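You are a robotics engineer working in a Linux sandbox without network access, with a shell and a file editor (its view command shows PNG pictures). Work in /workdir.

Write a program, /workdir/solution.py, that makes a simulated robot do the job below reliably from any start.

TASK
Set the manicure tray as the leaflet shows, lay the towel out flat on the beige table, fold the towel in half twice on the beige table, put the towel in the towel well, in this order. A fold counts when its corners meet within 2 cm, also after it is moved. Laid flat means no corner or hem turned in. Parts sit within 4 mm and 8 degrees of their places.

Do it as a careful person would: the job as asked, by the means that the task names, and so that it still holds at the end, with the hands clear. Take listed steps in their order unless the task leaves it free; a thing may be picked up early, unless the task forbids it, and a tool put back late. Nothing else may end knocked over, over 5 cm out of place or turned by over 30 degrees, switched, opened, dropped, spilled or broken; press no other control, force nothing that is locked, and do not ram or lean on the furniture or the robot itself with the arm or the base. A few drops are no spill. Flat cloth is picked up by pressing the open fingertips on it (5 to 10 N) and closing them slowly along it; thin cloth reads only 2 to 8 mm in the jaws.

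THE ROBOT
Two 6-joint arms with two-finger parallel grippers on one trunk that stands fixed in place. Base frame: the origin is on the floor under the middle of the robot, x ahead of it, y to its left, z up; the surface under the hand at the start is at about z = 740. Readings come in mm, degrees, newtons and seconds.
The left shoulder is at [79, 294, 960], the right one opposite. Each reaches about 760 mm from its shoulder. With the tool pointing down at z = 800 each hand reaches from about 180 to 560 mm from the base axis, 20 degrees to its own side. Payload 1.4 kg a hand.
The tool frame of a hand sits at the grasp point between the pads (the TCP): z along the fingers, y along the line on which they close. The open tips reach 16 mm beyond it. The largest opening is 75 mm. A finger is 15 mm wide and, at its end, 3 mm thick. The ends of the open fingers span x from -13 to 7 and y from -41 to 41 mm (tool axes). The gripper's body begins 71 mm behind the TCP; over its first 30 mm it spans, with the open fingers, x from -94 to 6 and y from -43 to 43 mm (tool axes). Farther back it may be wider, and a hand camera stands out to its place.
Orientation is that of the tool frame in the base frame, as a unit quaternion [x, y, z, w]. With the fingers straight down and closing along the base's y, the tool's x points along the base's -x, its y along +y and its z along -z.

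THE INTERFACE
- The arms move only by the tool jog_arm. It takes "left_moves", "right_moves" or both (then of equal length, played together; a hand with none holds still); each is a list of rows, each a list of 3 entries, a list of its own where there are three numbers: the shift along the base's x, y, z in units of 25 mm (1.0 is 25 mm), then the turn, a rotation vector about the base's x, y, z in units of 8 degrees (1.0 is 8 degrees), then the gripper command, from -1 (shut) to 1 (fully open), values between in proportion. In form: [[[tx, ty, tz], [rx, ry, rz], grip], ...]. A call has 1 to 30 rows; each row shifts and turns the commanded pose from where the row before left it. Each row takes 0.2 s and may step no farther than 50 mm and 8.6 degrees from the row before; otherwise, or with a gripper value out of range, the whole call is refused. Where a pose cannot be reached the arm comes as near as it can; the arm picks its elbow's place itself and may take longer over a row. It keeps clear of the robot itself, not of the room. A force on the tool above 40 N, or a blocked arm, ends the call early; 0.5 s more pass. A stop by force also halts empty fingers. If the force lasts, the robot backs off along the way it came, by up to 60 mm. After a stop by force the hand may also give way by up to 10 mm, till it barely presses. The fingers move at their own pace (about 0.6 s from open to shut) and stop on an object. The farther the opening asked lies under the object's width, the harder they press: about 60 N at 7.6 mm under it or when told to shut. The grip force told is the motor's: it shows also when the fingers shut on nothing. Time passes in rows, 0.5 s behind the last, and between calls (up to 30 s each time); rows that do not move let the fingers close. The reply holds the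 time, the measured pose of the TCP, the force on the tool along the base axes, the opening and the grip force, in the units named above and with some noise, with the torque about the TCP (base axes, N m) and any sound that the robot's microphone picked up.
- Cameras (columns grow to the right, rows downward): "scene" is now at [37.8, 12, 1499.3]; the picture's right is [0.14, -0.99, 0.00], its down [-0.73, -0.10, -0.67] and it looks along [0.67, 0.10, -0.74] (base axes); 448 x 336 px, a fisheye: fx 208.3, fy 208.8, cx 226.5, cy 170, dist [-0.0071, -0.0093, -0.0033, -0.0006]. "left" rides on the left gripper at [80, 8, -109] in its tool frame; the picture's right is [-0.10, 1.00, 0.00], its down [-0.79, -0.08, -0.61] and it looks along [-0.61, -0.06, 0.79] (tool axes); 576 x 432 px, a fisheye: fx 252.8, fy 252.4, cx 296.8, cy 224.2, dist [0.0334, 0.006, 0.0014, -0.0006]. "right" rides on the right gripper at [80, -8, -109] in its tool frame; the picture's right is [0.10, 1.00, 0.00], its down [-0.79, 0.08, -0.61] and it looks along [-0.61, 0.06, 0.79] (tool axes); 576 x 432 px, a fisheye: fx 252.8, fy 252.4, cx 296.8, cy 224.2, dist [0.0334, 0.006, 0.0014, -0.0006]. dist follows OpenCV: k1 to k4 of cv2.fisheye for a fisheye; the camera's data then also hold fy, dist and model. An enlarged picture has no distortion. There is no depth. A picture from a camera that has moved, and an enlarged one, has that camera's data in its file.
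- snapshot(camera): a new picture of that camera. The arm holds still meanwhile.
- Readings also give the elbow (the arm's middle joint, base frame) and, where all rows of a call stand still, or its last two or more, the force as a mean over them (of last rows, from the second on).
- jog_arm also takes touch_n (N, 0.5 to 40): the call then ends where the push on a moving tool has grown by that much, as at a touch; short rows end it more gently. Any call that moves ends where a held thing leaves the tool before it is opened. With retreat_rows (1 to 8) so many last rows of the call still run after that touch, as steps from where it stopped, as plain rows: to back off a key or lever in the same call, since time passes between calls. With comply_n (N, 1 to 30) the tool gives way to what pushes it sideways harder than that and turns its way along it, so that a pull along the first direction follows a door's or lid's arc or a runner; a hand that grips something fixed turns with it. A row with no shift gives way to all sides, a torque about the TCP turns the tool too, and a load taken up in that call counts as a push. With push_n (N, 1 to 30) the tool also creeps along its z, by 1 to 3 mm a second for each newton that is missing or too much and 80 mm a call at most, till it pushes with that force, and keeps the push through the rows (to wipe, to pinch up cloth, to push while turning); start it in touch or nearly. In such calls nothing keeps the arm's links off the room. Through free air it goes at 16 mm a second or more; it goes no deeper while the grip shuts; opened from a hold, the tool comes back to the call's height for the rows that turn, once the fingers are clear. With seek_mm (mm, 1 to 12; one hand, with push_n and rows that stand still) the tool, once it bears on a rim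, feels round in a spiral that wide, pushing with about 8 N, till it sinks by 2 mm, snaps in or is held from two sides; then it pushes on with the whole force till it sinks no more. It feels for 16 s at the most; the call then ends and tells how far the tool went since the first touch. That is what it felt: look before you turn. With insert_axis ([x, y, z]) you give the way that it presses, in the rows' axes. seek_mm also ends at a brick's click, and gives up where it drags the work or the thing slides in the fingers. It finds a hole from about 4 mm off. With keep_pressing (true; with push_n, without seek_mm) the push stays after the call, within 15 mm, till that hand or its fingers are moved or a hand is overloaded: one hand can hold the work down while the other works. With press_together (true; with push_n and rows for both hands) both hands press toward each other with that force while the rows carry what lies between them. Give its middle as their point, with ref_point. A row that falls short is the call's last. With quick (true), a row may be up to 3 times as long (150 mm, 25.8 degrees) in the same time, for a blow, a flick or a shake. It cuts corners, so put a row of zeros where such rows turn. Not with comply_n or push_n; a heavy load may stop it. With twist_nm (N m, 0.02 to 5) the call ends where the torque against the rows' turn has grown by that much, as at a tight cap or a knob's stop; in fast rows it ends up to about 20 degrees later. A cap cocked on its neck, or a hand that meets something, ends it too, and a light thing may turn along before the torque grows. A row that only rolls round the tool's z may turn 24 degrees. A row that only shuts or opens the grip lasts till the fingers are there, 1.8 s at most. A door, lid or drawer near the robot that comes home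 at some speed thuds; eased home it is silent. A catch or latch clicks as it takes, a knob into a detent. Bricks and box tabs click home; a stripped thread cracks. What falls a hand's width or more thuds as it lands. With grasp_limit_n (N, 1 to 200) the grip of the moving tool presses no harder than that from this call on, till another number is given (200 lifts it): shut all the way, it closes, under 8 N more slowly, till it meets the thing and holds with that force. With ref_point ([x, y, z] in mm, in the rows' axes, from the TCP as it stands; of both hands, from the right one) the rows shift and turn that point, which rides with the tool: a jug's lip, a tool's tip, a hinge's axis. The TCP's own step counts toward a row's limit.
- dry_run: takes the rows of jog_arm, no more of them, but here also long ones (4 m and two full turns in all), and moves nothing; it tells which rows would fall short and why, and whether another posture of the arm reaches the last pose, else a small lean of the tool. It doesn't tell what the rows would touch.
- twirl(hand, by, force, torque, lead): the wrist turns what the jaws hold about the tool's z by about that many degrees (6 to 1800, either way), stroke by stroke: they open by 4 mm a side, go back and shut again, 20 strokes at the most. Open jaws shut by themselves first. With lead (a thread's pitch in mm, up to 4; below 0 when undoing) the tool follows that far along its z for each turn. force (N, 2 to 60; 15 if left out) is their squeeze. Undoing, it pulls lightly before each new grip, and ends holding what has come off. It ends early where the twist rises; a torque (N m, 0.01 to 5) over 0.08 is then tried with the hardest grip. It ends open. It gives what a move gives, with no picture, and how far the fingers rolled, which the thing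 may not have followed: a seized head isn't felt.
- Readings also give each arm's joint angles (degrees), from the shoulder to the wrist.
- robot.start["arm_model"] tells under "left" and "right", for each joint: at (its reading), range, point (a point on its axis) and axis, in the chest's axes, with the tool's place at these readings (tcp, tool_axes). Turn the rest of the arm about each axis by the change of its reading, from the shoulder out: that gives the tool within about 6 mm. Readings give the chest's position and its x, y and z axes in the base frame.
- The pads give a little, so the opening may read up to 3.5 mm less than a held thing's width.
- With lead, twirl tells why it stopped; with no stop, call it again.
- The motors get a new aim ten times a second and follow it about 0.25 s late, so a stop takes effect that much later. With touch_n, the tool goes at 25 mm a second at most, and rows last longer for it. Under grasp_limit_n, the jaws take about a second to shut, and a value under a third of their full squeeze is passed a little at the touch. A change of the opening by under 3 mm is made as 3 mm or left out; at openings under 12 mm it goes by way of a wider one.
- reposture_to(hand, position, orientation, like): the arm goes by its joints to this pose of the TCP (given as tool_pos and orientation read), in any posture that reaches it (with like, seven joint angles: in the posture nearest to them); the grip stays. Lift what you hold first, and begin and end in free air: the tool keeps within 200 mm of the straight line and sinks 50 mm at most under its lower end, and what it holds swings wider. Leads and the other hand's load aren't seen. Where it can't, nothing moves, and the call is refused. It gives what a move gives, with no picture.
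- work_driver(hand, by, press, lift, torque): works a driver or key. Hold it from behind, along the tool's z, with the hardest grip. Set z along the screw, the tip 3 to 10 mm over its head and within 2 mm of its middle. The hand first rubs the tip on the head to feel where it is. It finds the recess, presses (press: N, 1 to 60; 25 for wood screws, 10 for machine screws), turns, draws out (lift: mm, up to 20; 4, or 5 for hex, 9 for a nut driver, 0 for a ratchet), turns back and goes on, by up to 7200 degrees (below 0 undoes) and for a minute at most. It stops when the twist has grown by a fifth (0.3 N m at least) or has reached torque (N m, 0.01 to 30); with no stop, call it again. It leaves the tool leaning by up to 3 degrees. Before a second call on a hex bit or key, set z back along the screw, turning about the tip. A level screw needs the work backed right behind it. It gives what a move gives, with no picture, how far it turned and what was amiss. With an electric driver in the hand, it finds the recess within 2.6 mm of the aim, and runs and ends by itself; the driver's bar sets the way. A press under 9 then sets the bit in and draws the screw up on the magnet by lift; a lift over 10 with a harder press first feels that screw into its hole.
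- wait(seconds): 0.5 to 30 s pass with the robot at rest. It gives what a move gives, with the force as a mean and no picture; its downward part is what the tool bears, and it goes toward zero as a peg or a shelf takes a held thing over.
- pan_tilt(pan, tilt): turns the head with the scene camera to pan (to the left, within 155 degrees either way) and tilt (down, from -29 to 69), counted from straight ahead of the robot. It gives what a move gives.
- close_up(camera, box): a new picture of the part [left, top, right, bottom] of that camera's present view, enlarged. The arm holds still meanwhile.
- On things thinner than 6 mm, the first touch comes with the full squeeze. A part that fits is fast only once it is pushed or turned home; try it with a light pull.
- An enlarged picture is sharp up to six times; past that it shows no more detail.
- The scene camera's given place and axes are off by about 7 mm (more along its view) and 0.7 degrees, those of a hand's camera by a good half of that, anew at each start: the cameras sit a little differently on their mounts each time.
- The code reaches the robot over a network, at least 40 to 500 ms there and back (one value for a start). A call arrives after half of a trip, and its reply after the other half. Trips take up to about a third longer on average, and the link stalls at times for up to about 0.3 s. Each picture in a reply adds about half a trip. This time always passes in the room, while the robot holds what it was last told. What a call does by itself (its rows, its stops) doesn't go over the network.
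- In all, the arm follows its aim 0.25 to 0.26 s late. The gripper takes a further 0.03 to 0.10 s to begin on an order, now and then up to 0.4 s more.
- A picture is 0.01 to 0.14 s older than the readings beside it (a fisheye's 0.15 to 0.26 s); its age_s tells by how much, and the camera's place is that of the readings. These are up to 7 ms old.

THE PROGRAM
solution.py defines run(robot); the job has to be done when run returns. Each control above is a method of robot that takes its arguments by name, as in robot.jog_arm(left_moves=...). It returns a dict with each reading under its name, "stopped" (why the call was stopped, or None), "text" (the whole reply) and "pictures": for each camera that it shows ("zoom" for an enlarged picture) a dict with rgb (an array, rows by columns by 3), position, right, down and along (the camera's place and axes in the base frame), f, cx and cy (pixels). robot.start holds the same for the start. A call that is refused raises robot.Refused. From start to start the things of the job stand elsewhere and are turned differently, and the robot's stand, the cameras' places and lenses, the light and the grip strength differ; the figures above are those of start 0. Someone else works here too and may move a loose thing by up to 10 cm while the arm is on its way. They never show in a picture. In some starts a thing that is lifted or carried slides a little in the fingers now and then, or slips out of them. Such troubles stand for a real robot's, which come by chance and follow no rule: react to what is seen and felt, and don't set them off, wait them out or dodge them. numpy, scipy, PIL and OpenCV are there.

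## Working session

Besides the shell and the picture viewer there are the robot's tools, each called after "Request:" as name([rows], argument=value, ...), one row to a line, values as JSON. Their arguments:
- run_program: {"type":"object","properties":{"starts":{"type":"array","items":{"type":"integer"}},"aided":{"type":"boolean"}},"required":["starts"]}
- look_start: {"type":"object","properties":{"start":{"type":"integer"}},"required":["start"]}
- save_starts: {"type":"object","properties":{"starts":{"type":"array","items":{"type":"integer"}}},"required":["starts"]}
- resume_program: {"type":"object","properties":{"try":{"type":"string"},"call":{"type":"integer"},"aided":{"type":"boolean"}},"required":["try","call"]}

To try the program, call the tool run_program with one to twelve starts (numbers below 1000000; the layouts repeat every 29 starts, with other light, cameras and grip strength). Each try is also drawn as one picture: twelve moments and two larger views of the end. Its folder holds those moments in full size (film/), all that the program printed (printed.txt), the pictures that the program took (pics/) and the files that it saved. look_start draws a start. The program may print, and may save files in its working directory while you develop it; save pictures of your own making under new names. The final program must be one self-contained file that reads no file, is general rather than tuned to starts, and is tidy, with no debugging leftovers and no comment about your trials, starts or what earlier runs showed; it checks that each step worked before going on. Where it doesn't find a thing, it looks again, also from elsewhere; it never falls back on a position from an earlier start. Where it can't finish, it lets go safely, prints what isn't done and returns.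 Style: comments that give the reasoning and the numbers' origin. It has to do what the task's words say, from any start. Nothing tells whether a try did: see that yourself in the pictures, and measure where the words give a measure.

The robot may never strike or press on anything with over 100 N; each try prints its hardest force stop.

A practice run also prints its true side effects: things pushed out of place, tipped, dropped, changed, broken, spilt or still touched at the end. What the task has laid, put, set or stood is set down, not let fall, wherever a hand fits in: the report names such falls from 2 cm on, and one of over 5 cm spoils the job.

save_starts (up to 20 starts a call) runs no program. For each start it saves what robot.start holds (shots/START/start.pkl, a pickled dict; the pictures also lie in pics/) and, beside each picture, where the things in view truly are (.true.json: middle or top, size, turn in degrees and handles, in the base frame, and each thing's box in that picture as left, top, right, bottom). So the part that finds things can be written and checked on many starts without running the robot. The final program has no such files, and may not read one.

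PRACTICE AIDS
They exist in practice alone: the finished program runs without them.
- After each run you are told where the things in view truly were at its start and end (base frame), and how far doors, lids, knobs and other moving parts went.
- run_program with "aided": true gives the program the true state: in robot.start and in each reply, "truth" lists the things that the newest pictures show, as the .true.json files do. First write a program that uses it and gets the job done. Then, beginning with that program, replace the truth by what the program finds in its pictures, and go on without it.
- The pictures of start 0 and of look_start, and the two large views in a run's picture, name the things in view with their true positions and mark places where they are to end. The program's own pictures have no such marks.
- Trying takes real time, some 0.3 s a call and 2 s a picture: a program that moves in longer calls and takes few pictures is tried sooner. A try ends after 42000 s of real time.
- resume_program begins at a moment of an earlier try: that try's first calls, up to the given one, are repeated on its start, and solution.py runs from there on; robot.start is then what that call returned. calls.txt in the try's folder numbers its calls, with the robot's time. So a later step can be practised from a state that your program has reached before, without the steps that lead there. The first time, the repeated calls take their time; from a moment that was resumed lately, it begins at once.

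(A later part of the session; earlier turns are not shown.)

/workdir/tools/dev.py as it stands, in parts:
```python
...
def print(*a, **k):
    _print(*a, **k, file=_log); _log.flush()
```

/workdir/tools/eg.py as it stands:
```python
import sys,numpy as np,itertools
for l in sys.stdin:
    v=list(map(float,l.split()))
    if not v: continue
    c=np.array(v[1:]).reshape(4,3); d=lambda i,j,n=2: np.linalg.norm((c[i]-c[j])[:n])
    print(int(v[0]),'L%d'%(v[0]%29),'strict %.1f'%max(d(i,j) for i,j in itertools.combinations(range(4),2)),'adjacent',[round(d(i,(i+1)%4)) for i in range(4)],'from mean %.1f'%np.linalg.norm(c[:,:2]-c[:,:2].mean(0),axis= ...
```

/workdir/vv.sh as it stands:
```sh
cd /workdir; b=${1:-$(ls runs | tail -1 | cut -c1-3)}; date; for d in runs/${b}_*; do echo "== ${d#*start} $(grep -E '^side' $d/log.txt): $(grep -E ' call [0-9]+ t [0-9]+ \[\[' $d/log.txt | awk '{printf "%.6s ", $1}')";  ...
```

View /workdir/runs/088_start259/film.png

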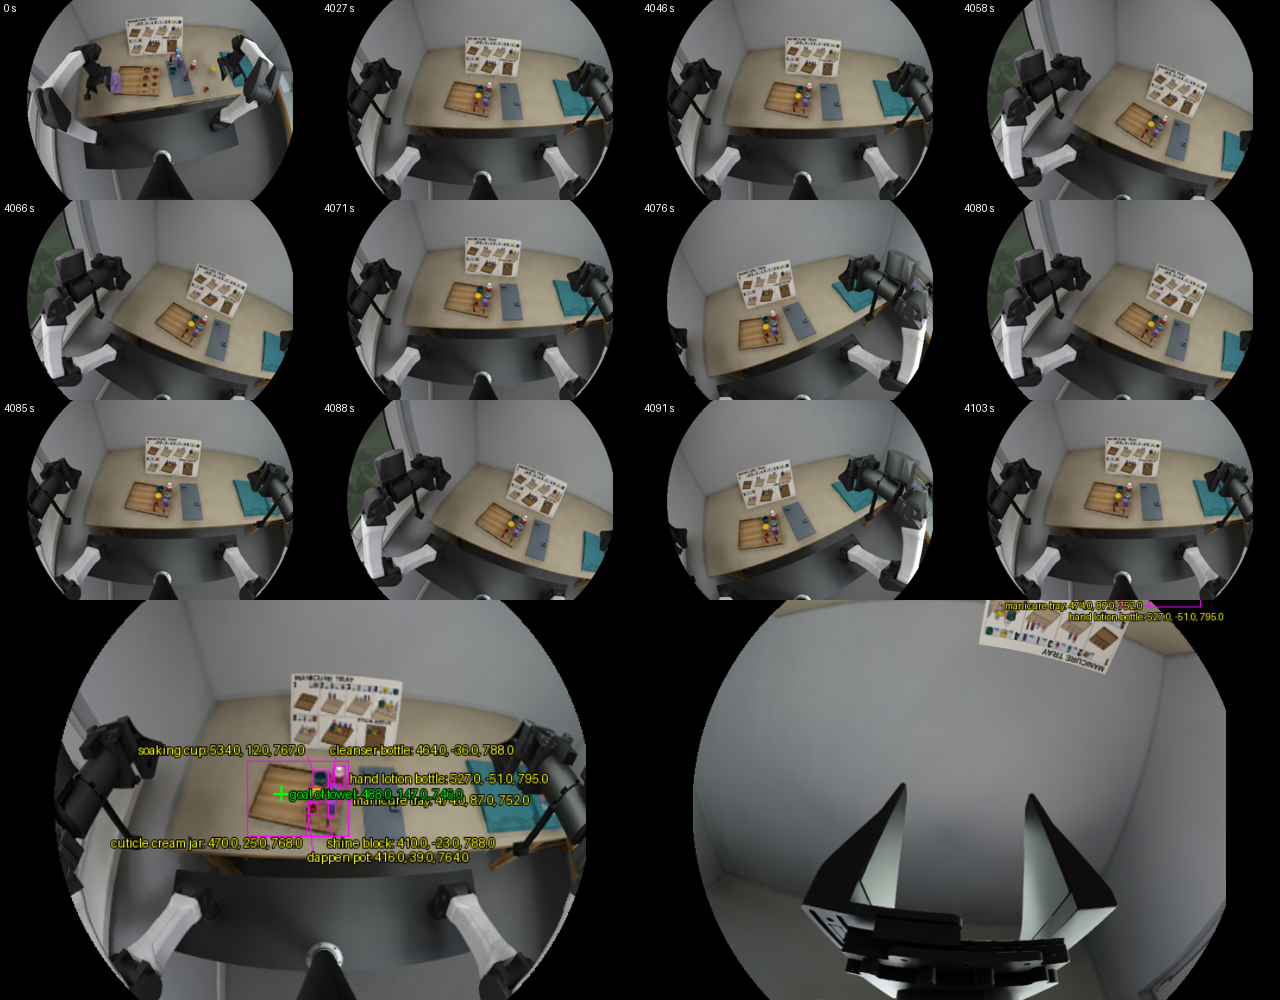

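```bash
cd /workdir && python - <<'E'
import json,glob
for f in sorted(glob.glob('shots/27/pics/*scene*.true.json')):
    d=json.load(open(f))
    for t in (d if isinstance(d,list) else d.get('things',d)):
        print(str(t)[:260])
E
grep -n "TRAY_HALF\|TRAY_SIZE\|self.side\b\|rig.side" solution.py | head -30; for r in 080 082 083 086 087; do echo == $r; head -c 600 runs/${r}_start27/log.txt 2>/dev/null | head -8; ./vv.sh $r 2>/dev/null | grep -A0 "== 27 "; done
```

```text
{'name': 'manicure tray', 'centre': [474.0, 87.0, 752.0], 'size': [230.0, 310.0, 24.0], 'yaw': 167.0, 'tilt': 0, 'foot_top_z': [740.0, 764.0], 'box': [146, 104, 229, 162]}
{'name': 'hand lotion bottle', 'centre': [510.0, -317.0, 789.0], 'size': [36.0, 36.0, 99.0], 'yaw': -122.0, 'tilt': 0, 'foot_top_z': [740.0, 839.0], 'box': [278, 100, 291, 120]}
{'name': 'cleanser bottle', 'centre': [662.0, -239.0, 773.0], 'size': [30.0, 30.0, 84.0], 'yaw': 134.0, 'tilt': 60, 'foot_top_z': [734.0, 812.0], 'box': [255, 78, 263, 97]}
{'name': 'shine block', 'centre': [542.0, -227.0, 790.0], 'size': [25.0, 25.0, 85.0], 'yaw': -79.0, 'tilt': 0, 'foot_top_z': [748.0, 833.0], 'box': [257, 96, 269, 114]}
{'name': 'salon file', 'centre': [573.0, -165.0, 805.0], 'size': [16.0, 4.0, 110.0], 'yaw': -90.0, 'tilt': 2, 'foot_top_z': [750.0, 860.0], 'box': [244, 90, 251, 104]}
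{'name': 'soaking cup', 'centre': [495.0, -163.0, 769.0], 'size': [49.0, 47.0, 42.0], 'yaw': 79.0, 'tilt': 0, 'foot_top_z': [748.0, 790.0], 'box': [243, 110, 257, 125]}
{'name': 'cuticle cream jar', 'centre': [469.0, -470.0, 762.0], 'size': [42.0, 42.0, 44.0], 'yaw': -138.0, 'tilt': 0, 'foot_top_z': [740.0, 784.0], 'box': [312, 113, 324, 126]}
{'name': 'dappen pot', 'centre': [322.0, -364.0, 758.0], 'size': [31.0, 29.0, 36.0], 'yaw': -81.0, 'tilt': 0, 'foot_top_z': [740.0, 776.0], 'box': [301, 147, 311, 157]}
{'name': 'cuticle pusher', 'centre': [425.0, -245.0, 806.0], 'size': [12.0, 12.0, 112.0], 'yaw': -90.0, 'tilt': 0, 'foot_top_z': [750.0, 862.0]}
{'name': 'towel', 'centre': [535.0, 285.0, 766.0], 'corners': [[395.0, 209.0, 754.0], [616.0, 283.0, 792.0], [618.0, 357.0, 744.0], [400.0, 241.0, 753.0]], 'top_z': 814.0, 'own_corners': [[618.0, 357.0, 744.0], [541.0, 293.0, 743.0], [395.0, 209.0, 754.0], [56
{'name': 'beige table', 'top': [677.0, -340.0, 740.0], 'size': [1830.0, 825.0], 'yaw': -90.0}
{'name': 'towel well', 'top': [488.0, 148.0, 746.0], 'size': [218.0, 174.0], 'yaw': 167.0}
{'name': 'manicure board', 'centre': [460.0, -205.0, 754.0], 'size': [140.0, 300.0, 28.0], 'yaw': -90.0, 'tilt': 0, 'foot_top_z': [740.0, 768.0], 'box': [238, 99, 285, 163]}
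231:TRAY_HALF = np.array([115.0, 155.0])
264:    shapes.append(outline(0.0, 0.0, *TRAY_HALF, gap=8.0))
915:        self.front = self.side = None
959:        return np.array([[a * TRAY_HALF[0], b * TRAY_HALF[1], TRAY_TOP]
973:            beyond = (np.abs(grid @ rz(turn)[:2, :2]) - TRAY_HALF).max(2)
998:        self.side = float(y[4:-4][cooler > 0.9 * cooler.max()].mean()) - 4
1000:        light = c[y < self.side - 20].mean(2)
1004:        self.room.solids["wall"] = upright_box([-600, self.side + 12, 0], [1500, self.side + 500, 2500])
1005:        self.room.solids["sill"] = upright_box([-600, self.side - 38, 985], [self.front + 200, self.side + 500, 1035])
1010:        self.room.solids["tray"] = Solid(p, R, np.r_[TRAY_HALF, TRAY_TOP])
1390:        bare = shifts(np.arange(self.rig.front + 10, 900, 6), np.arange(-700, self.rig.side, 6)) + TABLE_Z * UP
1515:                (True, (rig.front - 10, -760), (790, rig.side), [(330, -540), (520, -330), (310, -200), rig.tray[:2]])):
2015:            length = min(free, 20, rig.tray[1] - home[1] + 33, corners[:, 1].max() + 400 - rig.side)
2615:    front, wall = border[..., 0].min(0) - rig.front, rig.side - border[..., 1].max(0)
2732:        ways[self.left][high, 1] = np.minimum(ways[self.left][high, 1], self.rig.side - 66)
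2754:        hem.across = {self.right: 25.0, self.left: min(35 + span, max(self.rig.side - 60 - self.site.origin[1], 245))}
2949:        self.tray = self.well = self.to_holes = self.side = self.site = None
2958:            self.side, self.site = self.choose_site()
2994:        stands_out = 1.2 * (outline.sides()[2][1] - 261.5 + 3 * self.side)
2995:        return (stands_out + self.towel.set_back(outline, *self.near_corner(outline, self.side)) + 2) / 2 - SHIFT
2999:        (corner, ahead, outward), sizes = self.near_corner(outline, -self.side), outline.rectangle()[2]
3022:        corner, ahead, outward = self.near_corner(outline, -self.side)
3033:        hem.ends, hem.skim = holds[::self.side], 10.5
3057:        landed = Site(side.mean(0) + ((corner.xy - side.mean(0)) @ across - 5.5 - self.aim * self.side) * across, -left_of(across))
3069:        ahead = unit(ahead - 4 / width * self.side * left_of(ahead))
3071:        holds = [self.edge_hold(self.side, middle + mm * ahead, ahead, length, width) for mm in (0, -15, -30, 20)]
3078:        short, near = 13.7 - 3.5 * self.side + thin, hold[0] - reach * outward - thin / 2 * ahead
3099:        corner, ahead, outward = self.near_corner(outline, -self.side)
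3109:        hold = middle - lever * ahead - PILE_SHIFT * self.side * left_of(ahead), ahead, PILE_DEPTH + 15, 4.7, 10
3112:            goal = self.well + (lever - 3) * lead + (PILE_SHIFT - 3) * self.side * left_of(lead)
== 080
site [270. 272.] -10 fold -1 [280. 256.] 0 250.0 582.0
None call 51 t 64 [[612, 365, 745], [536, 301, 743], [386, 191, 756], [551, 356, 743]] open 0.29 top 814.0 sides [ 99 186 233  61] area 268 rect [135. 293.]
 pinch left [529.5 325.1] L 2 op 58.0 cost 0 yaw 53 tilt 0 -> 4.2
shift call 71 t 99 [[608, 363, 746], [538, 298, 743], [319, 299, 744], [410, 537, 743]] open 0.64 top 784.0 sides [ 95 219 254 264] area 548 rect [270. 258.]
 pinch left [440.  507.8] L 1 op 54.0 cost 18 yaw 76 tilt 30 -> 4.9
 pinch right [362.6 299.8] L 1 op 54.0 cost 34 yaw 69 tilt 49 -> 4.2
  let ['r miss [4, 2, 4] sl== 27 : None shift lay_fl smooth first_ second put_in 
== 082
site [270. 272.] -10 fold 1 [290. 256.] -5 250.0 582.0
None call 55 t 67 [[611, 365, 745], [535, 300, 743], [387, 188, 757], [550, 356, 743]] open 0.29 top 814.0 sides [ 99 186 234  61] area 269 rect [134. 295.]
 pinch left [528.6 323.9] L 2 op 58.0 cost 0 yaw 53 tilt 0 -> 4.2
shift call 72 t 100 [[608, 363, 749], [539, 297, 743], [309, 303, 744], [408, 538, 743]] open 0.65 top 783.0 sides [ 95 230 254 266] area 560 rect [277. 259.]
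 pinch left [438.  506.2] L 1 op 54.0 cost 19 yaw 81 tilt 30 -> 3.8
 pinch right [353.2 302.6] L 1 op 54.0 cost 31 yaw 78 tilt 44 -> 3.4
  let ['r miss [4, 1, 2] s== 27 : None shift lay_fl smooth first_ second put_in 
== 083
site [270. 280.] -10 fold -1 [290. 256.] 0 250.0 582.0
None call 68 t 93 [[611, 367, 745], [535, 301, 743], [387, 194, 754], [554, 359, 743]] open 0.29 top 814.0 sides [100 182 234  57] area 263 rect [293. 132.]
 pinch left [532.4 325.5] L 2 op 58.0 cost 0 yaw 52 tilt 0 -> 4.2
shift call 84 t 124 [[610, 360, 765], [539, 297, 743], [307, 311, 744], [405, 547, 743]] open 0.66 top 782.0 sides [ 96 232 255 278] area 565 rect [285. 259.]
 pinch left [436.4 513.8] L 1 op 54.0 cost 24 yaw 70 tilt 38 -> 4.2
 pinch right [351.8 310.8] L 1 op 54.0 cost 34 yaw 69 tilt 49 -> 6.5
  let ['r miss [2, 2, 5] s== 27 : None shift lay_fl smooth first_ second second second 
== 086
side -1
None call 52 t 68 [[612, 366, 745], [536, 301, 743], [393, 189, 757], [555, 358, 743]] open 0.29 top 814.0 sides [100 181 234  57] area 266 rect [134. 290.]
 pinch left [537.4 327.1] L 2 op 58.0 cost 0 yaw 53 tilt 0 -> 6.5
shift call 69 t 105 [[649, 423, 743], [548, 307, 743], [310, 291, 744], [356, 523, 744]] open 0.76 top 774.0 sides [153 238 236 309] area 654 rect [307. 266.]
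 pinch left [396.7 496.8] L 1 op 54.0 cost 18 yaw 69 tilt 30 -> 4.6
 pinch right [353.5 297.7] L 1 op 54.0 cost 26 yaw 76 tilt 44 -> 3.8
turn_over call 101 t 174 [[375, 531, 746], [337, 279, 744], [401, 250, 74== 27 side -1: None shift turn_o lay_fl smooth first_ second square square square square open_f lay_fl smooth lay_fl smooth 
== 087
side -1
None call 49 t 63 [[611, 365, 745], [535, 301, 743], [387, 189, 758], [551, 356, 743]] open 0.29 top 814.0 sides [ 99 186 234  60] area 268 rect [294. 134.]
 pinch left [528.5 324.6] L 2 op 58.0 cost 0 yaw 53 tilt 0 -> 7.2
shift call 65 t 98 [[615, 354, 771], [537, 299, 743], [307, 303, 745], [384, 544, 743]] open 0.67 top 782.0 sides [ 99 230 253 300] area 580 rect [300. 255.]
 pinch left [418.5 517.4] L 1 op 54.0 cost 19 yaw 81 tilt 38 -> 3.8
 pinch right [352.9 306. ] L 1 op 54.0 cost 34 yaw 71 tilt 49 -> 6.5
  let ['r miss [4, 4, 7] slant 2 yaw 0', 'l miss [0, -4, -3] slant 1 yaw 0== 27 side -1: None shift lay_fl smooth first_ lay_fl smooth lay_fl smooth first_ second put_in square 
```

```bash
cd /workdir && cat tools/replay.py | head -60; head -c 1500 runs/088_start259/calls.txt; echo; cat ends.txt | tail -14 | python tools/eg.py
```

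```text
# rig and outline of a recorded look, on an ideal robot
__name__='x'
exec(open('/workdir/tools/plan_test.py').read())
_dev=open('/workdir/tools/dev.py').read(); exec(_dev[:_dev.index('_log = open')])
import glob
def at_look(batch,n,k):
    d=f'/workdir/runs/{batch}_start{n}'; cks=sorted((f for f in glob.glob(d+'/ck_[0-9]*.pkl')),key=lambda f:int(f.split('ck_')[1][:-4]))
    m=M2(n%29); rig=unflat(pickle.load(open(cks[k],'rb'))[1],m,{}); a,b=rig.arms.values(); a.other,b.other=b,a
    for h,a in rig.arms.items(): m.pose[h]=a.command=forward(h,a.to_reading(rig.rest_joints(h))); a.read(m.rep())
    t=pickle.load(open(sorted(glob.glob(d+'/t[0-9][0-9].pkl'))[k],'rb'))
    return m,rig,Outline(t[2]),t[3]
1 1.2 s pan_tilt
2 1.3 s dry_run
3 5.1 s jog_arm
4 5.9 s reposture_to
5 6.0 s dry_run
6 9.6 s jog_arm
7 10.4 s reposture_to
8 10.5 s snapshot
9 11.0 s close_up
10 11.6 s dry_run
11 15.0 s jog_arm
12 16.0 s jog_arm
13 16.1 s snapshot
14 16.6 s dry_run
15 18.8 s jog_arm
16 19.8 s jog_arm
17 19.9 s snapshot
18 20.2 s dry_run
19 22.2 s jog_arm
20 23.2 s jog_arm
21 23.3 s snapshot
22 23.7 s dry_run
23 26.0 s jog_arm
24 27.0 s jog_arm
25 27.1 s snapshot
26 27.5 s dry_run
27 30.1 s jog_arm
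28 31.1 s jog_arm
29 31.2 s snapshot
30 31.6 s dry_run
31 33.8 s jog_arm
32 34.8 s jog_arm
33 34.9 s snapshot
34 35.2 s dry_run
35 40.0 s jog_arm
36 41.0 s jog_arm
37 41.1 s snapshot
38 41.5 s dry_run
39 44.5 s jog_arm
40 45.4 s jog_arm
41 45.5 s snapshot
42 45.9 s dry_run
43 48.1 s jog_arm
44 49.1 s jog_arm
45 49.2 s snapshot
46 49.5 s dry_run
47 51.8 s jog_arm
48 52.8 s jog_arm
49 52.9 s snapshot
50 53.3 s dry_run
51 55.9 s jog_arm
52 56.9 s jog_arm
53 57.0 s snapshot
54 57.6 s dry_run
55 62.4 s jog_arm
56 63.4 s jog_arm
57 63.4 s snapshot
58 63.8 s dry_run
59 67.6 s jog_arm
60 68.4 s reposture_to
61 68.7 s dry_run
62 72.4 s jog_arm
63 73.3 s jog_arm
64 73.4 s snapshot
65 73.8 s dry_run
66 76.0 s jog_arm
67 77.0 s jog_arm
68 77.1 s snapshot
69 77.5 s dry_run
70 79.5 s jog_arm
71 80.5 s jog_arm
72 80.6 s snapshot
73 80.9 s dry_run
74 83.3 s jog_arm
75 84.3 s jog_arm
76 84.4 s snapshot
77 84.8 s dry_run
78 87.3 s jog_arm
79 88.3 s jog_arm
80 88.4 s snapshot
81 88.8 s dry_run
82 92.4 s jog_arm
83 9Traceback (most recent call last):
  File "/workdir/tools/eg.py", line 5, in <module>
    c=np.array(v[1:]).reshape(4,3); d=lambda i,j,n=2: np.linalg.norm((c[i]-c[j])[:n])
ValueError: cannot reshape array of size 16 into shape (4,3)
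```

```bash
cd /workdir && grep -n 'solids\[\|solids.pop\|solids.update' solution.py; sed -n 985,1015p solution.py; sed -n 1495,1560p solution.py; grep -n "def fake_set" -A25 tools/devcloth.py
```

```text
754:                solid = self.solids[name]
1004:        self.room.solids["wall"] = upright_box([-600, self.side + 12, 0], [1500, self.side + 500, 2500])
1005:        self.room.solids["sill"] = upright_box([-600, self.side - 38, 985], [self.front + 200, self.side + 500, 1035])
1010:        self.room.solids["tray"] = Solid(p, R, np.r_[TRAY_HALF, TRAY_TOP])
1374:        self.room.solids.pop(name, None)
1376:            self.room.solids[name] = part.solid()
1425:        self.board, self.room.solids["board"] = board, Solid(board.middle, board.R, np.r_[BOARD.half, 4])
1427:            self.room.solids[name] = Solid(board.p + board.R @ at(xy, 14), board.R, [15, 15, 14])
1439:        self.room.solids["leaflet"] = leaflet.solid()
1526:            self.room.solids["unknown"] = upright_box(at(low, TABLE_Z), at(high, TABLE_Z + 125))
1530:            del self.room.solids["unknown"]
1623:            cost += 15 * (self.room.solids[other].distance(sight_line) < 5).any(0)

    def find_table(self):
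        """Finds the table's front and left edges, and with them the wall and the window sill.

        The wall stands 15 mm behind the left edge; the sill juts out by 50 mm."""
        view = self.close_view(np.array([[150.0, 100.0, TABLE_Z], [150.0, 620.0, TABLE_Z], [750.0, 620.0, TABLE_Z]]))
        plan = Plan(view, (120, 120), (700, 660), TABLE_Z, 2.0)
        c = cv2.GaussianBlur(log_colour(plan.rgb), (0, 0), 0.8)
        x, y = plan.xy[0, :, 0], plan.xy[:, 0, 1]
        # The grey wall is about 0.25 cooler than the table.
        cooler = np.median(warmth(c[:-8, x > 300]) - warmth(c[8:, x > 300]), 1) * (y[4:-4] > 340)
        if cooler.max() < 0.08:
            raise Trouble("the table's edge is not in view")
        self.side = float(y[4:-4][cooler > 0.9 * cooler.max()].mean()) - 4
        # In front, the table's rim is the last step from dark to light; beyond it only shadows vary.
        light = c[y < self.side - 20].mean(2)
        lighter = np.percentile(light[:, 6:] - light[:, :-6], 35, axis=0) * (x[3:-3] < 340)
        peaks = (lighter == ndimage.maximum_filter1d(lighter, 7)) & (lighter > min(0.15, 0.9 * lighter.max()))
        self.front = float(x[3:-3][peaks].max())
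        self.room.solids["wall"] = upright_box([-600, self.side + 12, 0], [1500, self.side + 500, 2500])
        self.room.solids["sill"] = upright_box([-600, self.side - 38, 985], [self.front + 200, self.side + 500, 1035])

    def set_tray(self, place):
        self.tray = place
        R, p = tray_pose(place)
        self.room.solids["tray"] = Solid(p, R, np.r_[TRAY_HALF, TRAY_TOP])

    def survey_poses(self, hand):
        """Varied poses, well above everything, from which the hand camera sees the tray."""
        rng, side, found = np.random.default_rng(0), SIDE[hand], []
        for _ in range(900):
        return max(found, key=lambda part: part.quality - 0.1 * (abs(wrap(part.tilt, 90)) > 10), default=None)

    def look_down_on(self, arm, target):
        """A sight of the target from 330 mm, in the half of the picture that the fingers leave free."""
        turn, pitch = combinations(range(-60, 61, 20), range(-10, 41, 10))
        R = tool_R(arm.heading(target) + turn, pitch)
        joints = arm.inverse(at(target, TABLE_Z + 20) - R @ (330 * unit([-0.31, 0, 0.95]) + arm.mount[0]), R)
        cost = 0.2 * np.abs(turn) + np.abs(pitch) + 999 * (arm.margin(joints) < 6) + 999 * (self.room.gaps(arm, joints, 75.0) < 30)
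        if cost.min() > 999:
            raise NoWay("no place to look from")
        self.room.travel(arm, joints[cost.argmin()], 75.0, 45.0)
        arm.jaws(75)
        return self.hand_sight(arm, 2.0)

    def survey(self, names):
        """Makes sure where these parts are. Those that are not where they were are looked for, from the head
        and from a hand: first round the board, then all over the table. Returns those that are not found."""
        rig, middle = self.rig, self.board.middle[:2]
        for wide, low, high, targets in (
                (False, (rig.front - 10, middle[1] - 380), middle + (350, 130), middle + [(-80, -120), (140, -60), (120, -230)]),
                (True, (rig.front - 10, -760), (790, rig.side), [(330, -540), (520, -330), (310, -200), rig.tray[:2]])):
            rig.rest_both()
            rig.overview()
            known = [name for name in names if self.parts.get(name)]
            sights = self.head_sights(low, high)
            names = [name for name in names if name not in known or self.parts[name].fitted(
                sights + [self.head_sight(self.parts[name].corners())] * (not any(s.shows(self.parts[name].middle) for s in sights)),
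                spread(np.eye(3), 1.0, 1.0), (4, 2)).quality < SEEN]
            if not names:
                break
            # Till they are found, they may be anywhere, and as tall as the tallest.
            self.room.solids["unknown"] = upright_box(at(low, TABLE_Z), at(high, TABLE_Z + 125))
            for target in targets:
                with contextlib.suppress(Trouble):
                    sights.append(self.look_down_on(rig.arms["right"], target))
            del self.room.solids["unknown"]
            for name in names:
                part = self.search(name, sights, low, high)
                self.note(name, part if part and part.quality > SEEN else None)
            names = [name for name in names if not self.parts[name]]
            if not names:
                break
        return names


ORDER = ("lotion", "cleanser", "block", "file", "cup", "jar", "pot", "pusher")      # the leaflet's steps 2 to 5, two parts each
PAD = np.array([-2.0, 0.0, 4.0])                # where a part's axis crosses the pads (tool axes)
PART_GRIP = 22.0                                # newtons that hold the heaviest bottle firmly and don't harm plastic
# Where to feel for a hole, in mm along and across the camera's sight: a picture tells least along it.
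# The holes' play and chamfers take up 2.5 mm either way.
PECKS = ((0, 0), (3.5, 0), (-3.5, 0), (0, 0), (7, 0), (-7, 0), (2, 3), (-2, -3), (-2, 3), (2, -3), (10, 0), (-10, 0))


class Grasps:
    """The ways to hold a shape, as tool poses in its own axes, by kind and by turn.

    The pads close across its axis, the hand leaning from it by some angle. The turns
    of one kind look alike, so it may be taken with one of them and set down with another."""

    def __init__(self, shape):
        self.turns = np.arange(0, 360, 15 if shape.depth is None else 90 if shape.depth == 1 else 180)
        leans = (-135, -120, -105, -90, -75, -55, -45, -30, -15, 0, 15, 30, 42, 52, 62, 75, 90, 105, 120, 135)
        side, lean, height = combinations((0, 90) if len(self.turns) == 2 else (0,), leans, shape.grips)
        self.R = rz(side[:, None] + self.turns) @ (ry(-lean) @ DOWN_TOOL)[:, None]
        self.p = height[:, None, None] * UP - self.R @ PAD
        self.width = 2 * np.where(side, *shape.half)
189:def fake_set(rig,robot):
190-    S=Setting(rig); true_solids(rig,robot); S.finder.find_board()
191-    for k in [k for k in rig.room.solids if k.startswith('set ') or k=='manicure board']: del rig.room.solids[k]
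192-    for n in ORDER: S.finder.note(n,S.hole(n))
193-    return S
194-
195-def judge(F,force=0):
196-    true=F.is_true; left=[force]
197-    def is_true(o):
198-        v=F.first_fold_error(o) if F.folds==1 else F.second_fold_gap(o); aim=F.aim; ok=true(o)
199-        print('  judge fold',F.folds,'%.1f'%v,'aim %.1f'%aim,ok)
200-        if ok and F.folds==2 and left[0]: left[0]-=1; print('  judge FORCED'); return False
201-        return ok
202-    F.is_true=is_true
203-_choose=Folding.choose
204-def _choose2(F,*a):
205-    r=_choose(F,*a); F.towel.last=r and r[0].__name__; return r
206-Folding.choose=_choose2
```

```bash
cd /workdir && cat tools/tpics.py; ls runs/088_start259/pics | wc -l; ls runs/088_start259/pics | grep png | sed -n '1,400p' | tr '\n' ' ' | cut -c1-6000; echo; cat runs/088_start259/pics/$(ls runs/088_start259/pics | grep json | sed -n 100p)
```

```text
# tpics.py out batch start:lastN ...   towel zooms of unaided runs
import sys,glob,json,cv2,numpy as np
rows=[]
for a in sys.argv[3:]:
    s,n=a.split(':'); fs=sorted(glob.glob(f'/workdir/runs/{sys.argv[2]}_start{s}/pics/*_zoom.png'),key=lambda f:int(f.split('/')[-1].split('_')[0])); L=[]
    for f in fs:
        if json.load(open(f[:-3]+'json'))['position'][2]<1400: continue
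        im=cv2.imread(f); c=np.log(im.astype(float)+8); m=np.minimum(c[...,0]-c[...,1],3*(c[...,2]-c[...,1])+.3)>.12
        if m.mean()>.11 and (not L or im.shape!=L[-1][1].shape or np.abs(cv2.blur(im,(9,9)).astype(float)-cv2.blur(L[-1][1],(9,9))).mean()>4): L.append((f,im))
    print(s,[f.split('/')[-1][:-9] for f,_ in L][:40])
    lo,hi=(map(int,n.split('/')) if '/' in n else (-int(n),None))
    for f,im in L[lo:hi]:
        k=330/max(im.shape[:2]); im=cv2.resize(im,None,fx=k,fy=k,interpolation=cv2.INTER_AREA); o=np.zeros((330,330,3),np.uint8); o[:im.shape[0],:im.shape[1]]=im; cv2.putText(o,s+' '+f.split('/')[-1][:-9],(3,14),0,.5,(255,255,255),1); rows.append(o)
rows+=[rows[0]*0]*(-len(rows)%4); cv2.imwrite(sys.argv[1],np.vstack([np.hstack(rows[i:i+4]) for i in range(0,len(rows),4)]))
1434
000_left.png 000_right.png 000_scene.png 010_scene.png 011_zoom.png 016_left.png 020_left.png 025_left.png 029_left.png 034_left.png 039_left.png 044_left.png 049_left.png 053_left.png 058_left.png 063_left.png 068_left.png 077_right.png 081_right.png 086_right.png 090_right.png 095_right.png 100_right.png 1012_scene.png 1013_zoom.png 1014_scene.png 1015_zoom.png 1018_scene.png 1035_scene.png 105_right.png 1060_scene.png 1061_zoom.png 1062_scene.png 1063_zoom.png 1066_scene.png 1073_scene.png 1093_scene.png 1094_zoom.png 1095_scene.png 1096_zoom.png 1099_scene.png 109_right.png 1112_scene.png 1113_zoom.png 1114_scene.png 1115_zoom.png 1118_scene.png 1124_scene.png 1147_scene.png 1148_zoom.png 1149_scene.png 114_right.png 1150_zoom.png 1153_scene.png 1168_scene.png 1169_zoom.png 1170_scene.png 1171_zoom.png 1174_scene.png 1189_scene.png 1190_zoom.png 1191_scene.png 1192_zoom.png 1195_scene.png 119_right.png 1210_scene.png 1211_zoom.png 1212_scene.png 1213_zoom.png 1216_scene.png 1231_scene.png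 1232_zoom.png 1233_scene.png 1234_zoom.png 1237_scene.png 123_right.png 1252_scene.png 1253_zoom.png 1254_scene.png 1255_zoom.png 1258_scene.png 1266_scene.png 1285_scene.png 1286_zoom.png 1287_scene.png 1288_zoom.png 128_right.png 1292_scene.png 1306_scene.png 1307_zoom.png 1308_scene.png 1309_zoom.png 1312_scene.png 1327_scene.png 1328_zoom.png 1329_scene.png 1330_zoom.png 1333_scene.png 133_scene.png 1348_scene.png 1349_zoom.png 134_zoom.png 1350_scene.png 1351_zoom.png 1354_scene.png 135_scene.png 136_zoom.png 1372_scene.png 1373_zoom.png 1374_scene.png 1375_zoom.png 1378_scene.png 137_scene.png 138_zoom.png 1393_scene.png 1394_zoom.png 1395_scene.png 1396_zoom.png 1399_scene.png 139_zoom.png 1407_scene.png 140_zoom.png 141_scene.png 142_zoom.png 1431_scene.png 1432_zoom.png 1433_scene.png 1434_zoom.png 1437_scene.png 143_zoom.png 1444_scene.png 144_zoom.png 145_zoom.png 1468_scene.png 1469_zoom.png 1470_scene.png 1471_zoom.png 1474_scene.png 1489_scene.png 1490_zoom.png 1491_scene.png 1492_zoom.png 1495_scene.png 149_right.png 1502_scene.png 1525_scene.png 1526_zoom.png 1527_scene.png 1528_zoom.png 1531_scene.png 1546_scene.png 1547_zoom.png 1548_scene.png 1549_zoom.png 154_right.png 1552_scene.png 1567_scene.png 1568_zoom.png 1569_scene.png 1570_zoom.png 1573_scene.png 1580_scene.png 158_right.png 1600_scene.png 1601_zoom.png 1602_scene.png 1603_zoom.png 1606_scene.png 1617_scene.png 1618_zoom.png 1619_scene.png 1620_zoom.png 1623_scene.png 1633_scene.png 1634_zoom.png 1635_scene.png 1636_zoom.png 1639_scene.png 163_right.png 1649_scene.png 164_zoom.png 1650_zoom.png 1651_scene.png 1652_zoom.png 1655_scene.png 1670_scene.png 1671_zoom.png 1672_scene.png 1673_zoom.png 1676_scene.png 1684_scene.png 1707_scene.png 1708_zoom.png 1709_scene.png 1710_zoom.png 1713_scene.png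 1731_scene.png 1755_scene.png 1756_zoom.png 1757_scene.png 1758_zoom.png 1761_scene.png 1769_scene.png 1787_scene.png 1788_zoom.png 1789_scene.png 178_right.png 1790_zoom.png 1793_scene.png 179_zoom.png 1807_scene.png 1808_zoom.png 1809_scene.png 180_zoom.png 1810_zoom.png 1813_scene.png 1828_scene.png 1829_zoom.png 1830_scene.png 1831_zoom.png 1834_scene.png 1846_scene.png 185_right.png 1869_scene.png 186_zoom.png 1870_zoom.png 1871_scene.png 1872_zoom.png 1875_scene.png 1890_scene.png 1891_zoom.png 1892_scene.png 1893_zoom.png 1896_scene.png 1903_scene.png 1925_scene.png 1926_zoom.png 1927_scene.png 1928_zoom.png 1931_scene.png 1946_scene.png 1947_zoom.png 1948_scene.png 1949_zoom.png 1952_scene.png 1963_scene.png 1983_scene.png 1984_zoom.png 1985_scene.png 1986_zoom.png 1989_scene.png 198_right.png 1997_scene.png 199_zoom.png 2017_scene.png 2018_zoom.png 2019_scene.png 2020_zoom.png 2023_scene.png 2037_scene.png 2038_zoom.png 2039_scene.png 2040_zoom.png 2043_scene.png 204_scene.png 2054_scene.png 205_zoom.png 206_zoom.png 2077_scene.png 2078_zoom.png 2079_scene.png 207_scene.png 2080_zoom.png 2083_scene.png 208_zoom.png 2091_scene.png 209_zoom.png 210_zoom.png 211_zoom.png 2125_scene.png 2126_zoom.png 2127_scene.png 2128_zoom.png 212_zoom.png 2131_scene.png 213_zoom.png 214_zoom.png 2150_scene.png 2151_zoom.png 2152_scene.png 2153_zoom.png 2156_scene.png 215_zoom.png 216_zoom.png 2170_scene.png 2171_zoom.png 2172_scene.png 2173_zoom.png 2176_scene.png 217_zoom.png 2183_scene.png 218_zoom.png 2205_scene.png 2206_zoom.png 2207_scene.png 2209_scene.png 2210_scene.png 2212_scene.png 2214_scene.png 2215_scene.png 2217_scene.png 2218_scene.png 2219_scene.png 2220_zoom.png 2221_scene.png 2223_scene.png 2224_scene.png 2226_scene.png 2228_scene.png 2229_scene.png 2231_scene.png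 2232_scene.png 2233_scene.png 2234_zoom.png 2235_scene.png 2237_scene.png 2238_scene.png 223_right.png 2240_scene.png 2242_scene.png 2243_scene.png 2245_scene.png 2246_scene.png 2247_scene.png 2248_zoom.png 2249_scene.png 224_zoom.png 2251_scene.png 2252_scene.png 2254_scene.png 2256_scene.png 2257_scene.png 2259_scene.png 2260_scene.png 2261_scene.png 2262_zoom.png 2263_scene.png 2265_scene.png 2266_scene.png 2268_scene.png 2270_scene.png 2271_scene.png 2273_scene.png 2274_scene.png 2275_scene.png 2276_zoom.png 2277_scene.png 2279_scene.png 2280_scene.png 2282_scene.png 2284_scene.png 2285_scene.png 2287_scene.png 2288_scene.png 2289_scene.png 2290_zoom.png 2291_scene.png 2293_scene.png 2294_scene.png 2296_scene.png 2298_scene.png 2299_scene.png 2301_scene.png 2302_scene.png 2303_scene.png 2304_zoom.png 2305_scene.png 2307_scene.png 2308_scene.png 2310_scene.png 2312_scene.png 2313_scene.png 2315_scene.png 2316_scene.png 2317_scene.png 2318_zoom.png 2319_scene.png 2321_scene.png 2322_scene.png 2324_scene.png 2326_scene.png 2327_scene.png 2329_scene.png 2330_scene.png 2331_scene.png 2332_zoom.png 2333_scene.png 2335_scene.png 2336_scene.png 2338_scene.png 

{"position": [24.7, 0.1, 1482.4], "right": [0.0014, -1.0, 0.0], "down": [-0.8666, -0.0012, -0.499], "along": [0.499, 0.0007, -0.8666], "f": 208.3, "cx": 226.5, "cy": 170.0, "fy": 208.8, "dist": [-0.0071, -0.0093, -0.0033, -0.0006], "model": "fisheye", "age_s": 0.172}
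```

```bash
cd /workdir && ls runs/088_start259/pics | grep png | sort -n | awk -F_ '$1>700 && $1<1020' | tr '\n' ' '; echo; awk '$1>=760 && $1<=960 {printf "%s:%s:%s ", $1,$2,$4}' runs/088_start259/calls.txt
```

```text
704_right.png 705_zoom.png 717_right.png 718_zoom.png 722_scene.png 723_zoom.png 724_zoom.png 725_scene.png 726_zoom.png 727_zoom.png 728_zoom.png 729_zoom.png 730_zoom.png 731_zoom.png 735_right.png 736_zoom.png 746_right.png 747_zoom.png 752_right.png 753_zoom.png 764_right.png 765_zoom.png 768_right.png 769_zoom.png 773_scene.png 774_zoom.png 775_zoom.png 776_scene.png 777_zoom.png 778_zoom.png 779_zoom.png 780_zoom.png 781_zoom.png 785_right.png 786_zoom.png 798_right.png 800_right.png 801_zoom.png 805_right.png 806_zoom.png 814_right.png 815_zoom.png 819_scene.png 820_zoom.png 821_zoom.png 837_scene.png 838_zoom.png 854_scene.png 855_zoom.png 870_scene.png 871_zoom.png 875_right.png 876_zoom.png 880_scene.png 881_zoom.png 882_scene.png 883_zoom.png 886_scene.png 897_scene.png 898_zoom.png 899_scene.png 900_zoom.png 903_scene.png 914_scene.png 915_zoom.png 916_scene.png 917_zoom.png 920_scene.png 931_scene.png 932_zoom.png 933_scene.png 934_zoom.png 937_scene.png 952_scene.png 953_zoom.png 954_scene.png 955_zoom.png 958_scene.png 973_scene.png 974_zoom.png 975_scene.png 976_zoom.png 979_scene.png 986_scene.png 1012_scene.png 1013_zoom.png 1014_scene.png 1015_zoom.png 1018_scene.png 
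760:899.0:close_up 761:900.6:jog_arm 762:901.6:jog_arm 763:903.2:jog_arm 764:905.0:jog_arm 765:906.6:jog_arm 766:909.6:jog_arm 767:909.8:snapshot 768:909.9:close_up 769:910.1:dry_run 770:914.7:jog_arm 771:915.5:reposture_to 772:915.6:snapshot 773:915.8:close_up 774:915.9:close_up 775:916.7:dry_run 776:921.5:jog_arm 777:923.3:jog_arm 778:924.3:jog_arm 779:925.5:jog_arm 780:926.6:jog_arm 781:931.2:jog_arm 782:932.2:jog_arm 783:933.3:jog_arm 784:934.3:jog_arm 785:937.1:jog_arm 786:939.3:jog_arm 787:939.4:dry_run 788:944.4:jog_arm 789:945.2:reposture_to 790:945.3:snapshot 791:945.5:close_up 792:946.1:dry_run 793:951.0:jog_arm 794:952.9:jog_arm 795:953.9:jog_arm 796:954.9:jog_arm 797:955.9:jog_arm 798:960.5:jog_arm 799:961.6:jog_arm 800:962.6:jog_arm 801:963.6:jog_arm 802:966.4:jog_arm 803:968.6:jog_arm 804:968.7:dry_run 805:973.9:jog_arm 806:974.7:reposture_to 807:974.8:snapshot 808:975.0:close_up 809:975.5:dry_run 810:980.4:jog_arm 811:982.4:jog_arm 812:983.4:jog_arm 813:984.4:jog_arm 814:989.0:jog_arm 815:990.0:jog_arm 816:991.0:jog_arm 817:992.0:jog_arm 818:995.0:jog_arm 819:997.2:jog_arm 820:997.3:dry_run 821:1002.3:jog_arm 822:1003.1:reposture_to 823:1003.2:snapshot 824:1003.4:close_up 825:1003.5:dry_run 826:1007.3:jog_arm 827:1008.3:jog_arm 828:1008.5:snapshot 829:1008.6:close_up 830:1008.8:dry_run 831:1012.6:jog_arm 832:1013.6:reposture_to 833:1013.7:snapshot 834:1013.8:close_up 835:1014.9:snapshot 836:1015.1:close_up 837:1015.9:dry_run 838:1020.7:jog_arm 839:1020.8:snapshot 840:1022.2:jog_arm 841:1023.2:jog_arm 842:1024.2:jog_arm 843:1034.2:jog_arm 844:1034.9:dry_run 845:1040.1:jog_arm 846:1043.1:jog_arm 847:1043.3:dry_run 848:1048.7:jog_arm 849:1049.5:reposture_to 850:1049.6:snapshot 851:1049.7:close_up 852:1049.9:snapshot 853:1050.1:close_up 854:1051.2:dry_run 855:1056.5:jog_arm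 856:1056.6:snapshot 857:1058.1:jog_arm 858:1059.1:jog_arm 859:1060.1:jog_arm 860:1070.2:jog_arm 861:1070.4:dry_run 862:1072.6:jog_arm 863:1075.6:jog_arm 864:1075.9:dry_run 865:1080.9:jog_arm 866:1081.7:reposture_to 867:1081.8:snapshot 868:1081.9:close_up 869:1082.1:snapshot 870:1082.3:close_up 871:1083.6:dry_run 872:1090.2:jog_arm 873:1090.3:snapshot 874:1091.8:jog_arm 875:1092.9:jog_arm 876:1093.9:jog_arm 877:1099.5:jog_arm 878:1099.7:dry_run 879:1102.3:jog_arm 880:1105.4:jog_arm 881:1105.7:dry_run 882:1112.3:jog_arm 883:1113.1:reposture_to 884:1113.2:snapshot 885:1113.3:close_up 886:1113.5:snapshot 887:1113.7:close_up 888:1116.8:dry_run 889:1123.2:jog_arm 890:1123.3:snapshot 891:1124.9:jog_arm 892:1125.9:jog_arm 893:1126.9:jog_arm 894:1137.3:jog_arm 895:1137.8:dry_run 896:1142.0:jog_arm 897:1146.0:jog_arm 898:1147.2:dry_run 899:1151.0:jog_arm 900:1154.8:jog_arm 901:1157.8:jog_arm 902:1158.0:dry_run 903:1162.2:jog_arm 904:1163.0:reposture_to 905:1163.1:snapshot 906:1163.2:close_up 907:1163.3:snapshot 908:1163.6:close_up 909:1167.2:dry_run 910:1173.7:jog_arm 911:1173.7:snapshot 912:1175.5:jog_arm 913:1176.5:jog_arm 914:1177.5:jog_arm 915:1187.5:jog_arm 916:1188.0:dry_run 917:1192.4:jog_arm 918:1196.6:jog_arm 919:1197.7:dry_run 920:1201.5:jog_arm 921:1205.3:jog_arm 922:1208.4:jog_arm 923:1208.5:dry_run 924:1212.7:jog_arm 925:1213.5:reposture_to 926:1213.6:snapshot 927:1213.7:close_up 928:1213.8:snapshot 929:1214.1:close_up 930:1214.7:dry_run 931:1219.9:jog_arm 932:1220.0:snapshot 933:1221.5:jog_arm 934:1222.5:jog_arm 935:1232.1:jog_arm 936:1232.7:dry_run 937:1236.7:jog_arm 938:1240.7:jog_arm 939:1240.8:snapshot 940:1242.3:jog_arm 941:1243.3:jog_arm 942:1244.3:jog_arm 943:1248.9:jog_arm 944:1249.7:reposture_to 945:1250.5:reposture_to 946:1251.9:jog_arm 947:1252.0:dry_run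 948:1254.5:jog_arm 949:1255.9:dry_run 950:1262.3:jog_arm 951:1264.6:dry_run 952:1268.5:jog_arm 953:1272.4:jog_arm 954:1273.4:jog_arm 955:1274.4:jog_arm 956:1275.4:jog_arm 957:1276.5:jog_arm 958:1279.5:jog_arm 959:1279.6:dry_run 960:1286.2:jog_arm 
```

```bash
cd /workdir && python - <<'E'
import cv2,numpy as np
ims=[cv2.imread(f'runs/088_start259/pics/{n}_zoom.png') for n in (820,838,855,871)]
ims=[cv2.resize(i,(640,int(640*ims[0].shape[0]/ims[0].shape[1]))) for i in ims]
cv2.imwrite('v/259push.png',np.vstack([np.hstack(ims[:2]),np.hstack(ims[2:])]))
E
grep -n "def settle" -A32 solution.py; grep -n "def through" -A14 solution.py; grep -n "def follow_tray" -A22 solution.py | head -60; sed -n 228,245p solution.py
```

```text
584:    def settle(self, p, R, mm=0.8, tries=5):
585-        """Brings the tool at rest to a true pose in free air, joint by joint."""
586-        want = self.solve([(p, R)])[0]
587-        for _ in range(tries):
588-            far, deg = pose_gap(self.pose(), (p, R))
589-            if far < mm and deg < 0.6 * mm:
590-                break
591-            miss = want - self.joints()
592-            # A joint that is already pulled the right way needs only the missing
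593-            # angle; one that has to turn back must cross its dead band first.
594-            pull = (self.lag - self.sag) / self.trail
595-            there = np.abs(miss) < np.array([0.05, 0.05, 0.06, 0.12, 0.15, 0.25])
596-            self.lead = np.where(there, 0.7 * pull, np.where(pull * np.sign(miss) > 0.5, pull, 0.7 * np.sign(miss)))
597-            drive({self: ([self.q + np.where(there, 0.0, miss) + self.sag + self.lead * self.trail] * 2, [self.grip] * 2)})
598-        return pose_gap(self.pose(), (p, R))[0]
599-
600-    def pressing(self, force):
601-        """How far each joint's command must run ahead to push with this force at the fingertips."""
602-        q = self.joints()
603-        p, R = self.forward(q + np.vstack([np.zeros(6), 0.01 * np.eye(6)]))
604-        tips = p + R[..., 2] * TIP
605-        torque = (tips[1:] - tips[0]) @ np.asarray(force, float) / math.radians(0.01) / 1000
606-        return np.degrees(torque / STIFFNESS)
607-
608-    def jaws(self, opening, rows=2, **options):
609-        """Sets the opening in mm while the arm holds still."""
610-        self.grip = grip_for(opening)
611-        still = [[[0, 0, 0], [0, 0, 0], self.grip]] * rows
612-        self.read(self.robot.jog_arm(**{self.hand + "_moves": still}, **options))
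613-        return self.opening
614-
615-    def _placed(self, pic):
616-        view = View(pic)
--
2356:    def settle(self):
2357-        """Makes up for what the hands have fallen short of the end of their last way."""
2358-        for arm, pose in self.ends.items():
2359-            arm.settle(*pose, mm=1.5, tries=2)
2360-
2361-    def set_down(self, arm, point, inward, pull=0.0, skip=()):
2362-        """Undoes the pinch on a pile: the inner finger pins it on this point, so that no layer slides as the hems fall.
2363-
2364-        Meanwhile the hand moves outward by pull. Where it has no room for all that, it lets go from where it is."""
2365-        pinch, R = self.held[arm], arm.pose()[1]
2366-        way, widths = R[:, 1] * np.sign(R[:2, 1] @ inward), list(np.arange(arm.opening, 64, 5.0)) + [64.0] * 2
2367-        # The hand leans as it opens, so that the outer finger keeps clear of what lies beneath.
2368-        for first, last in ((0.0, 0.12), (0.1, 0.25), (0.25, 0.4)):
2369-            turns = [(t, rot(np.cross(at(inward, 0), UP) * (-first - (last - first) * t - math.asin(way[2])))) for t in np.linspace(0, 1, len(widths))]
2370-            poses = [(point - pull * t * at(inward, 0) - turn @ (way * mm / 2 + R @ [pinch.edge, 0, TIP]), turn @ R) for mm, (t, turn) in zip(widths, turns)]
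2371-            down, up = line([arm.pose(), poses[0]], 5.0) + poses[:1], [(poses[-1][0] + mm * UP, poses[-1][1]) for mm in (5, 15, 30, 45, 60)]
2372-            joints = arm.inverse(*map(np.array, zip(*(down + poses + up))))
2373-            gaps = [self.room.gaps(arm, some, mm, skip).min() for some, mm in ((joints[:len(down)], 10.0), (joints[-6:], widths[-1]))]
2374-            if arm.margin(joints).min() >= 0 and min(gaps) >= 2:
2375-                break
2376-        else:
2377-            return self.let_go({arm: -inward})
2378-        shares = [0] * (len(down) - 1) + [0.5] + [1] * len(poses) + [0] * len(up)
2379-        drive({arm: (arm.commands(joints) + np.outer(shares, arm.pressing([0, 0, -3.0])),
2380-                     [arm.grip] * (len(down) + 1) + [grip_for(mm) for mm in widths[1:] + widths[-1:] * len(up)])})
2381-        del self.held[arm]
2382-
2383-    def tap(self, edge, way, floor, depth):
2384-        """Shut fingertips come down beside the cloth's edge, just clear of the floor, and go on past it by depth."""
2385-        for run_up in (14, 10, 6, 2):
2386-            taps = [(pinch, arm) for arm in self.rig.arms.values() for pinch in self.pinches(arm, edge - run_up * way, way, 0.0, 0, 50)]
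2387-            for pinch, arm in sorted(taps, key=lambda tap: tap[0].cost)[:60]:
2388-                pinch.floor = floor
567:    def through(self, poses, step=25.0, turn=6.0, opening=None, still=1, **options):
568-        """Straight lines from where the tool is through true poses; step is mm a row."""
569-        self.play(self.solve(line([self.pose()] + list(poses), step, turn)), opening, still, **options)
570-
571-    def curve(self, corners, step=35.0, start=None):
572-        """Joint angles on straight lines in joint space, easing in and out."""
573-        joints, last = [], self.joints() if start is None else start
574-        for q in corners:
575-            mm, deg = pose_gap(forward(self.hand, last), forward(self.hand, q))
576-            n = int(1.3 * max(mm / step, deg / 7.0, np.abs(q - last).max() / 8.0)) + 1
577-            joints += [last + (q - last) * (k - 0.08 * math.sin(2 * math.pi * k)) for k in np.arange(1, n + 1) / n]
578-            last = q
579-        return joints
580-
581-    def swing(self, corners, opening=None, step=35.0):
1603:    def follow_tray(self):
1604-        """Looks whether the tray has been moved; what stands in it has then gone along."""
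1605-        rig, filled = self.rig, self.filled()
1606-        rig.overview()
1607-        fit = fit_tray(rig.close_view(rig.tray_corners()), rig.tray, filled)
1608-        place = tray_place(fit if fit.count > 130 and fit.share > 0.45 else rig.find_tray(filled))
1609-        if (np.abs(wrap(place - rig.tray)) > [3.0, 3.0, 1.0]).any():
1610-            rig.set_tray(place)
1611-            for name in filled:
1612-                self.finder.note(name, self.hole(name))
1613-
1614-    def rate(self, arm, name, foot, p, R, opening, back, most, spare):
1615-        """Tool poses round a part whose foot is there, raised by up to most mm till the tips clear what is under them, and their costs.
1616-
1617-        They must keep spare mm off things, and spare degrees off the joints' limits."""
1618-        tips = p[:, None] + np.transpose(combinations([-9, 6], np.r_[-1, -0.6, 0.6, 1] * (opening / 2 + 3), [TIP])) @ np.swapaxes(R, 1, 2)
1619-        rise = np.maximum((self.room.floor(tips, 2.0) + 1.5 - tips[..., 2]).max(1), 0)
1620-        p, cost, away = p + rise[:, None] * UP, 1.5 * rise + 999 * (rise > most + 3 - spare), back[:, None] * R[..., 2]
1621-        sight_line = foot + 25 * UP + np.linspace(0.15, 0.6, 4)[:, None, None] * (p + R @ arm.mount[0] - foot)
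1622-        for other in set(ORDER) & set(self.room.solids) - {name}:
1623-            cost += 15 * (self.room.solids[other].distance(sight_line) < 5).any(0)
1624-        for k, point in enumerate((p, p - away / 2, p - away, p + 45 * UP)):
1625-            joints = arm.inverse(point, R)
--
2951:    def follow_tray(self):
2952-        """Looks whether the tray is still in its place, and lays the work out anew if it is not."""
2953-        self.rig.rest_both()
2954-        with contextlib.suppress(Trouble):
2955-            self.setting.follow_tray()
2956-        if self.tray is None or np.abs(wrap(self.rig.tray - self.tray)).max() > 8:
2957-            self.tray, self.towel.site = self.rig.tray, self.towel.choose_site()
2958-            self.side, self.site = self.choose_site()
2959-        R, p = tray_pose(self.rig.tray)
2960-        self.well, self.to_holes = (p + R @ at(WELL_CENTRE, 0))[:2], R[:2, 1]
2961-
2962-    def edge_hold(self, side, middle, ahead, length, width):
2963-        """Where the second fold takes the left edge (side 1) or the right one: both layers, near its middle."""
2964-        outward = side * left_of(ahead)
2965-        return middle + (70 - length / 2) * ahead + (width / 2 - EDGE_DEPTH) * outward, -outward, EDGE_DEPTH + 14, 2, 10
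2966-
2967-    def choose_site(self):
2968-        """The side at which the second fold starts, and a site with room for that even if the towel lands 12 mm off."""
2969-        best = np.inf, 1, self.towel.site
2970-        for cost, site in sites(self.rig, 210):
2971-            for side in (1, -1):
2972-                total = cost + 0.5 * max(290 - site.origin[0], 0)
2973-                for off in (12, 0):
# The tray in its own axes (origin on the table under its middle, the holes
# toward +y), measured in rectified close-ups: x, y, half width, half length
# (None for a round hole). Which part goes where is the leaflet's "from above".
TRAY_HALF = np.array([115.0, 155.0])
TRAY_TOP, TRAY_FLOOR = 24.0, 6.0
HOLE_DEPTH = TRAY_TOP - TRAY_FLOOR
WELL_CENTRE, WELL_HALF = np.array([0.0, -62.0]), np.array([109.0, 87.0])
HOLES = {
    "lotion": (-82.0, 122.0, 19.0, None), "cleanser": (-18.0, 122.0, 16.0, None),
    "block": (38.0, 122.0, 13.7, 13.7), "file": (90.0, 122.0, 9.2, 3.2),
    "cup": (-76.0, 60.0, 24.5, None), "jar": (-10.0, 60.0, 21.0, None),
    "pot": (46.0, 60.0, 14.8, None), "pusher": (94.0, 60.0, 7.0, None)}


def outline(x, y, a, b, gap=4.0):
    """Points on a circle or a rectangle, with their outward directions."""
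    if b is None:
        t = np.linspace(0, 2 * np.pi, int(2 * np.pi * a / gap) + 6, endpoint=False)
```

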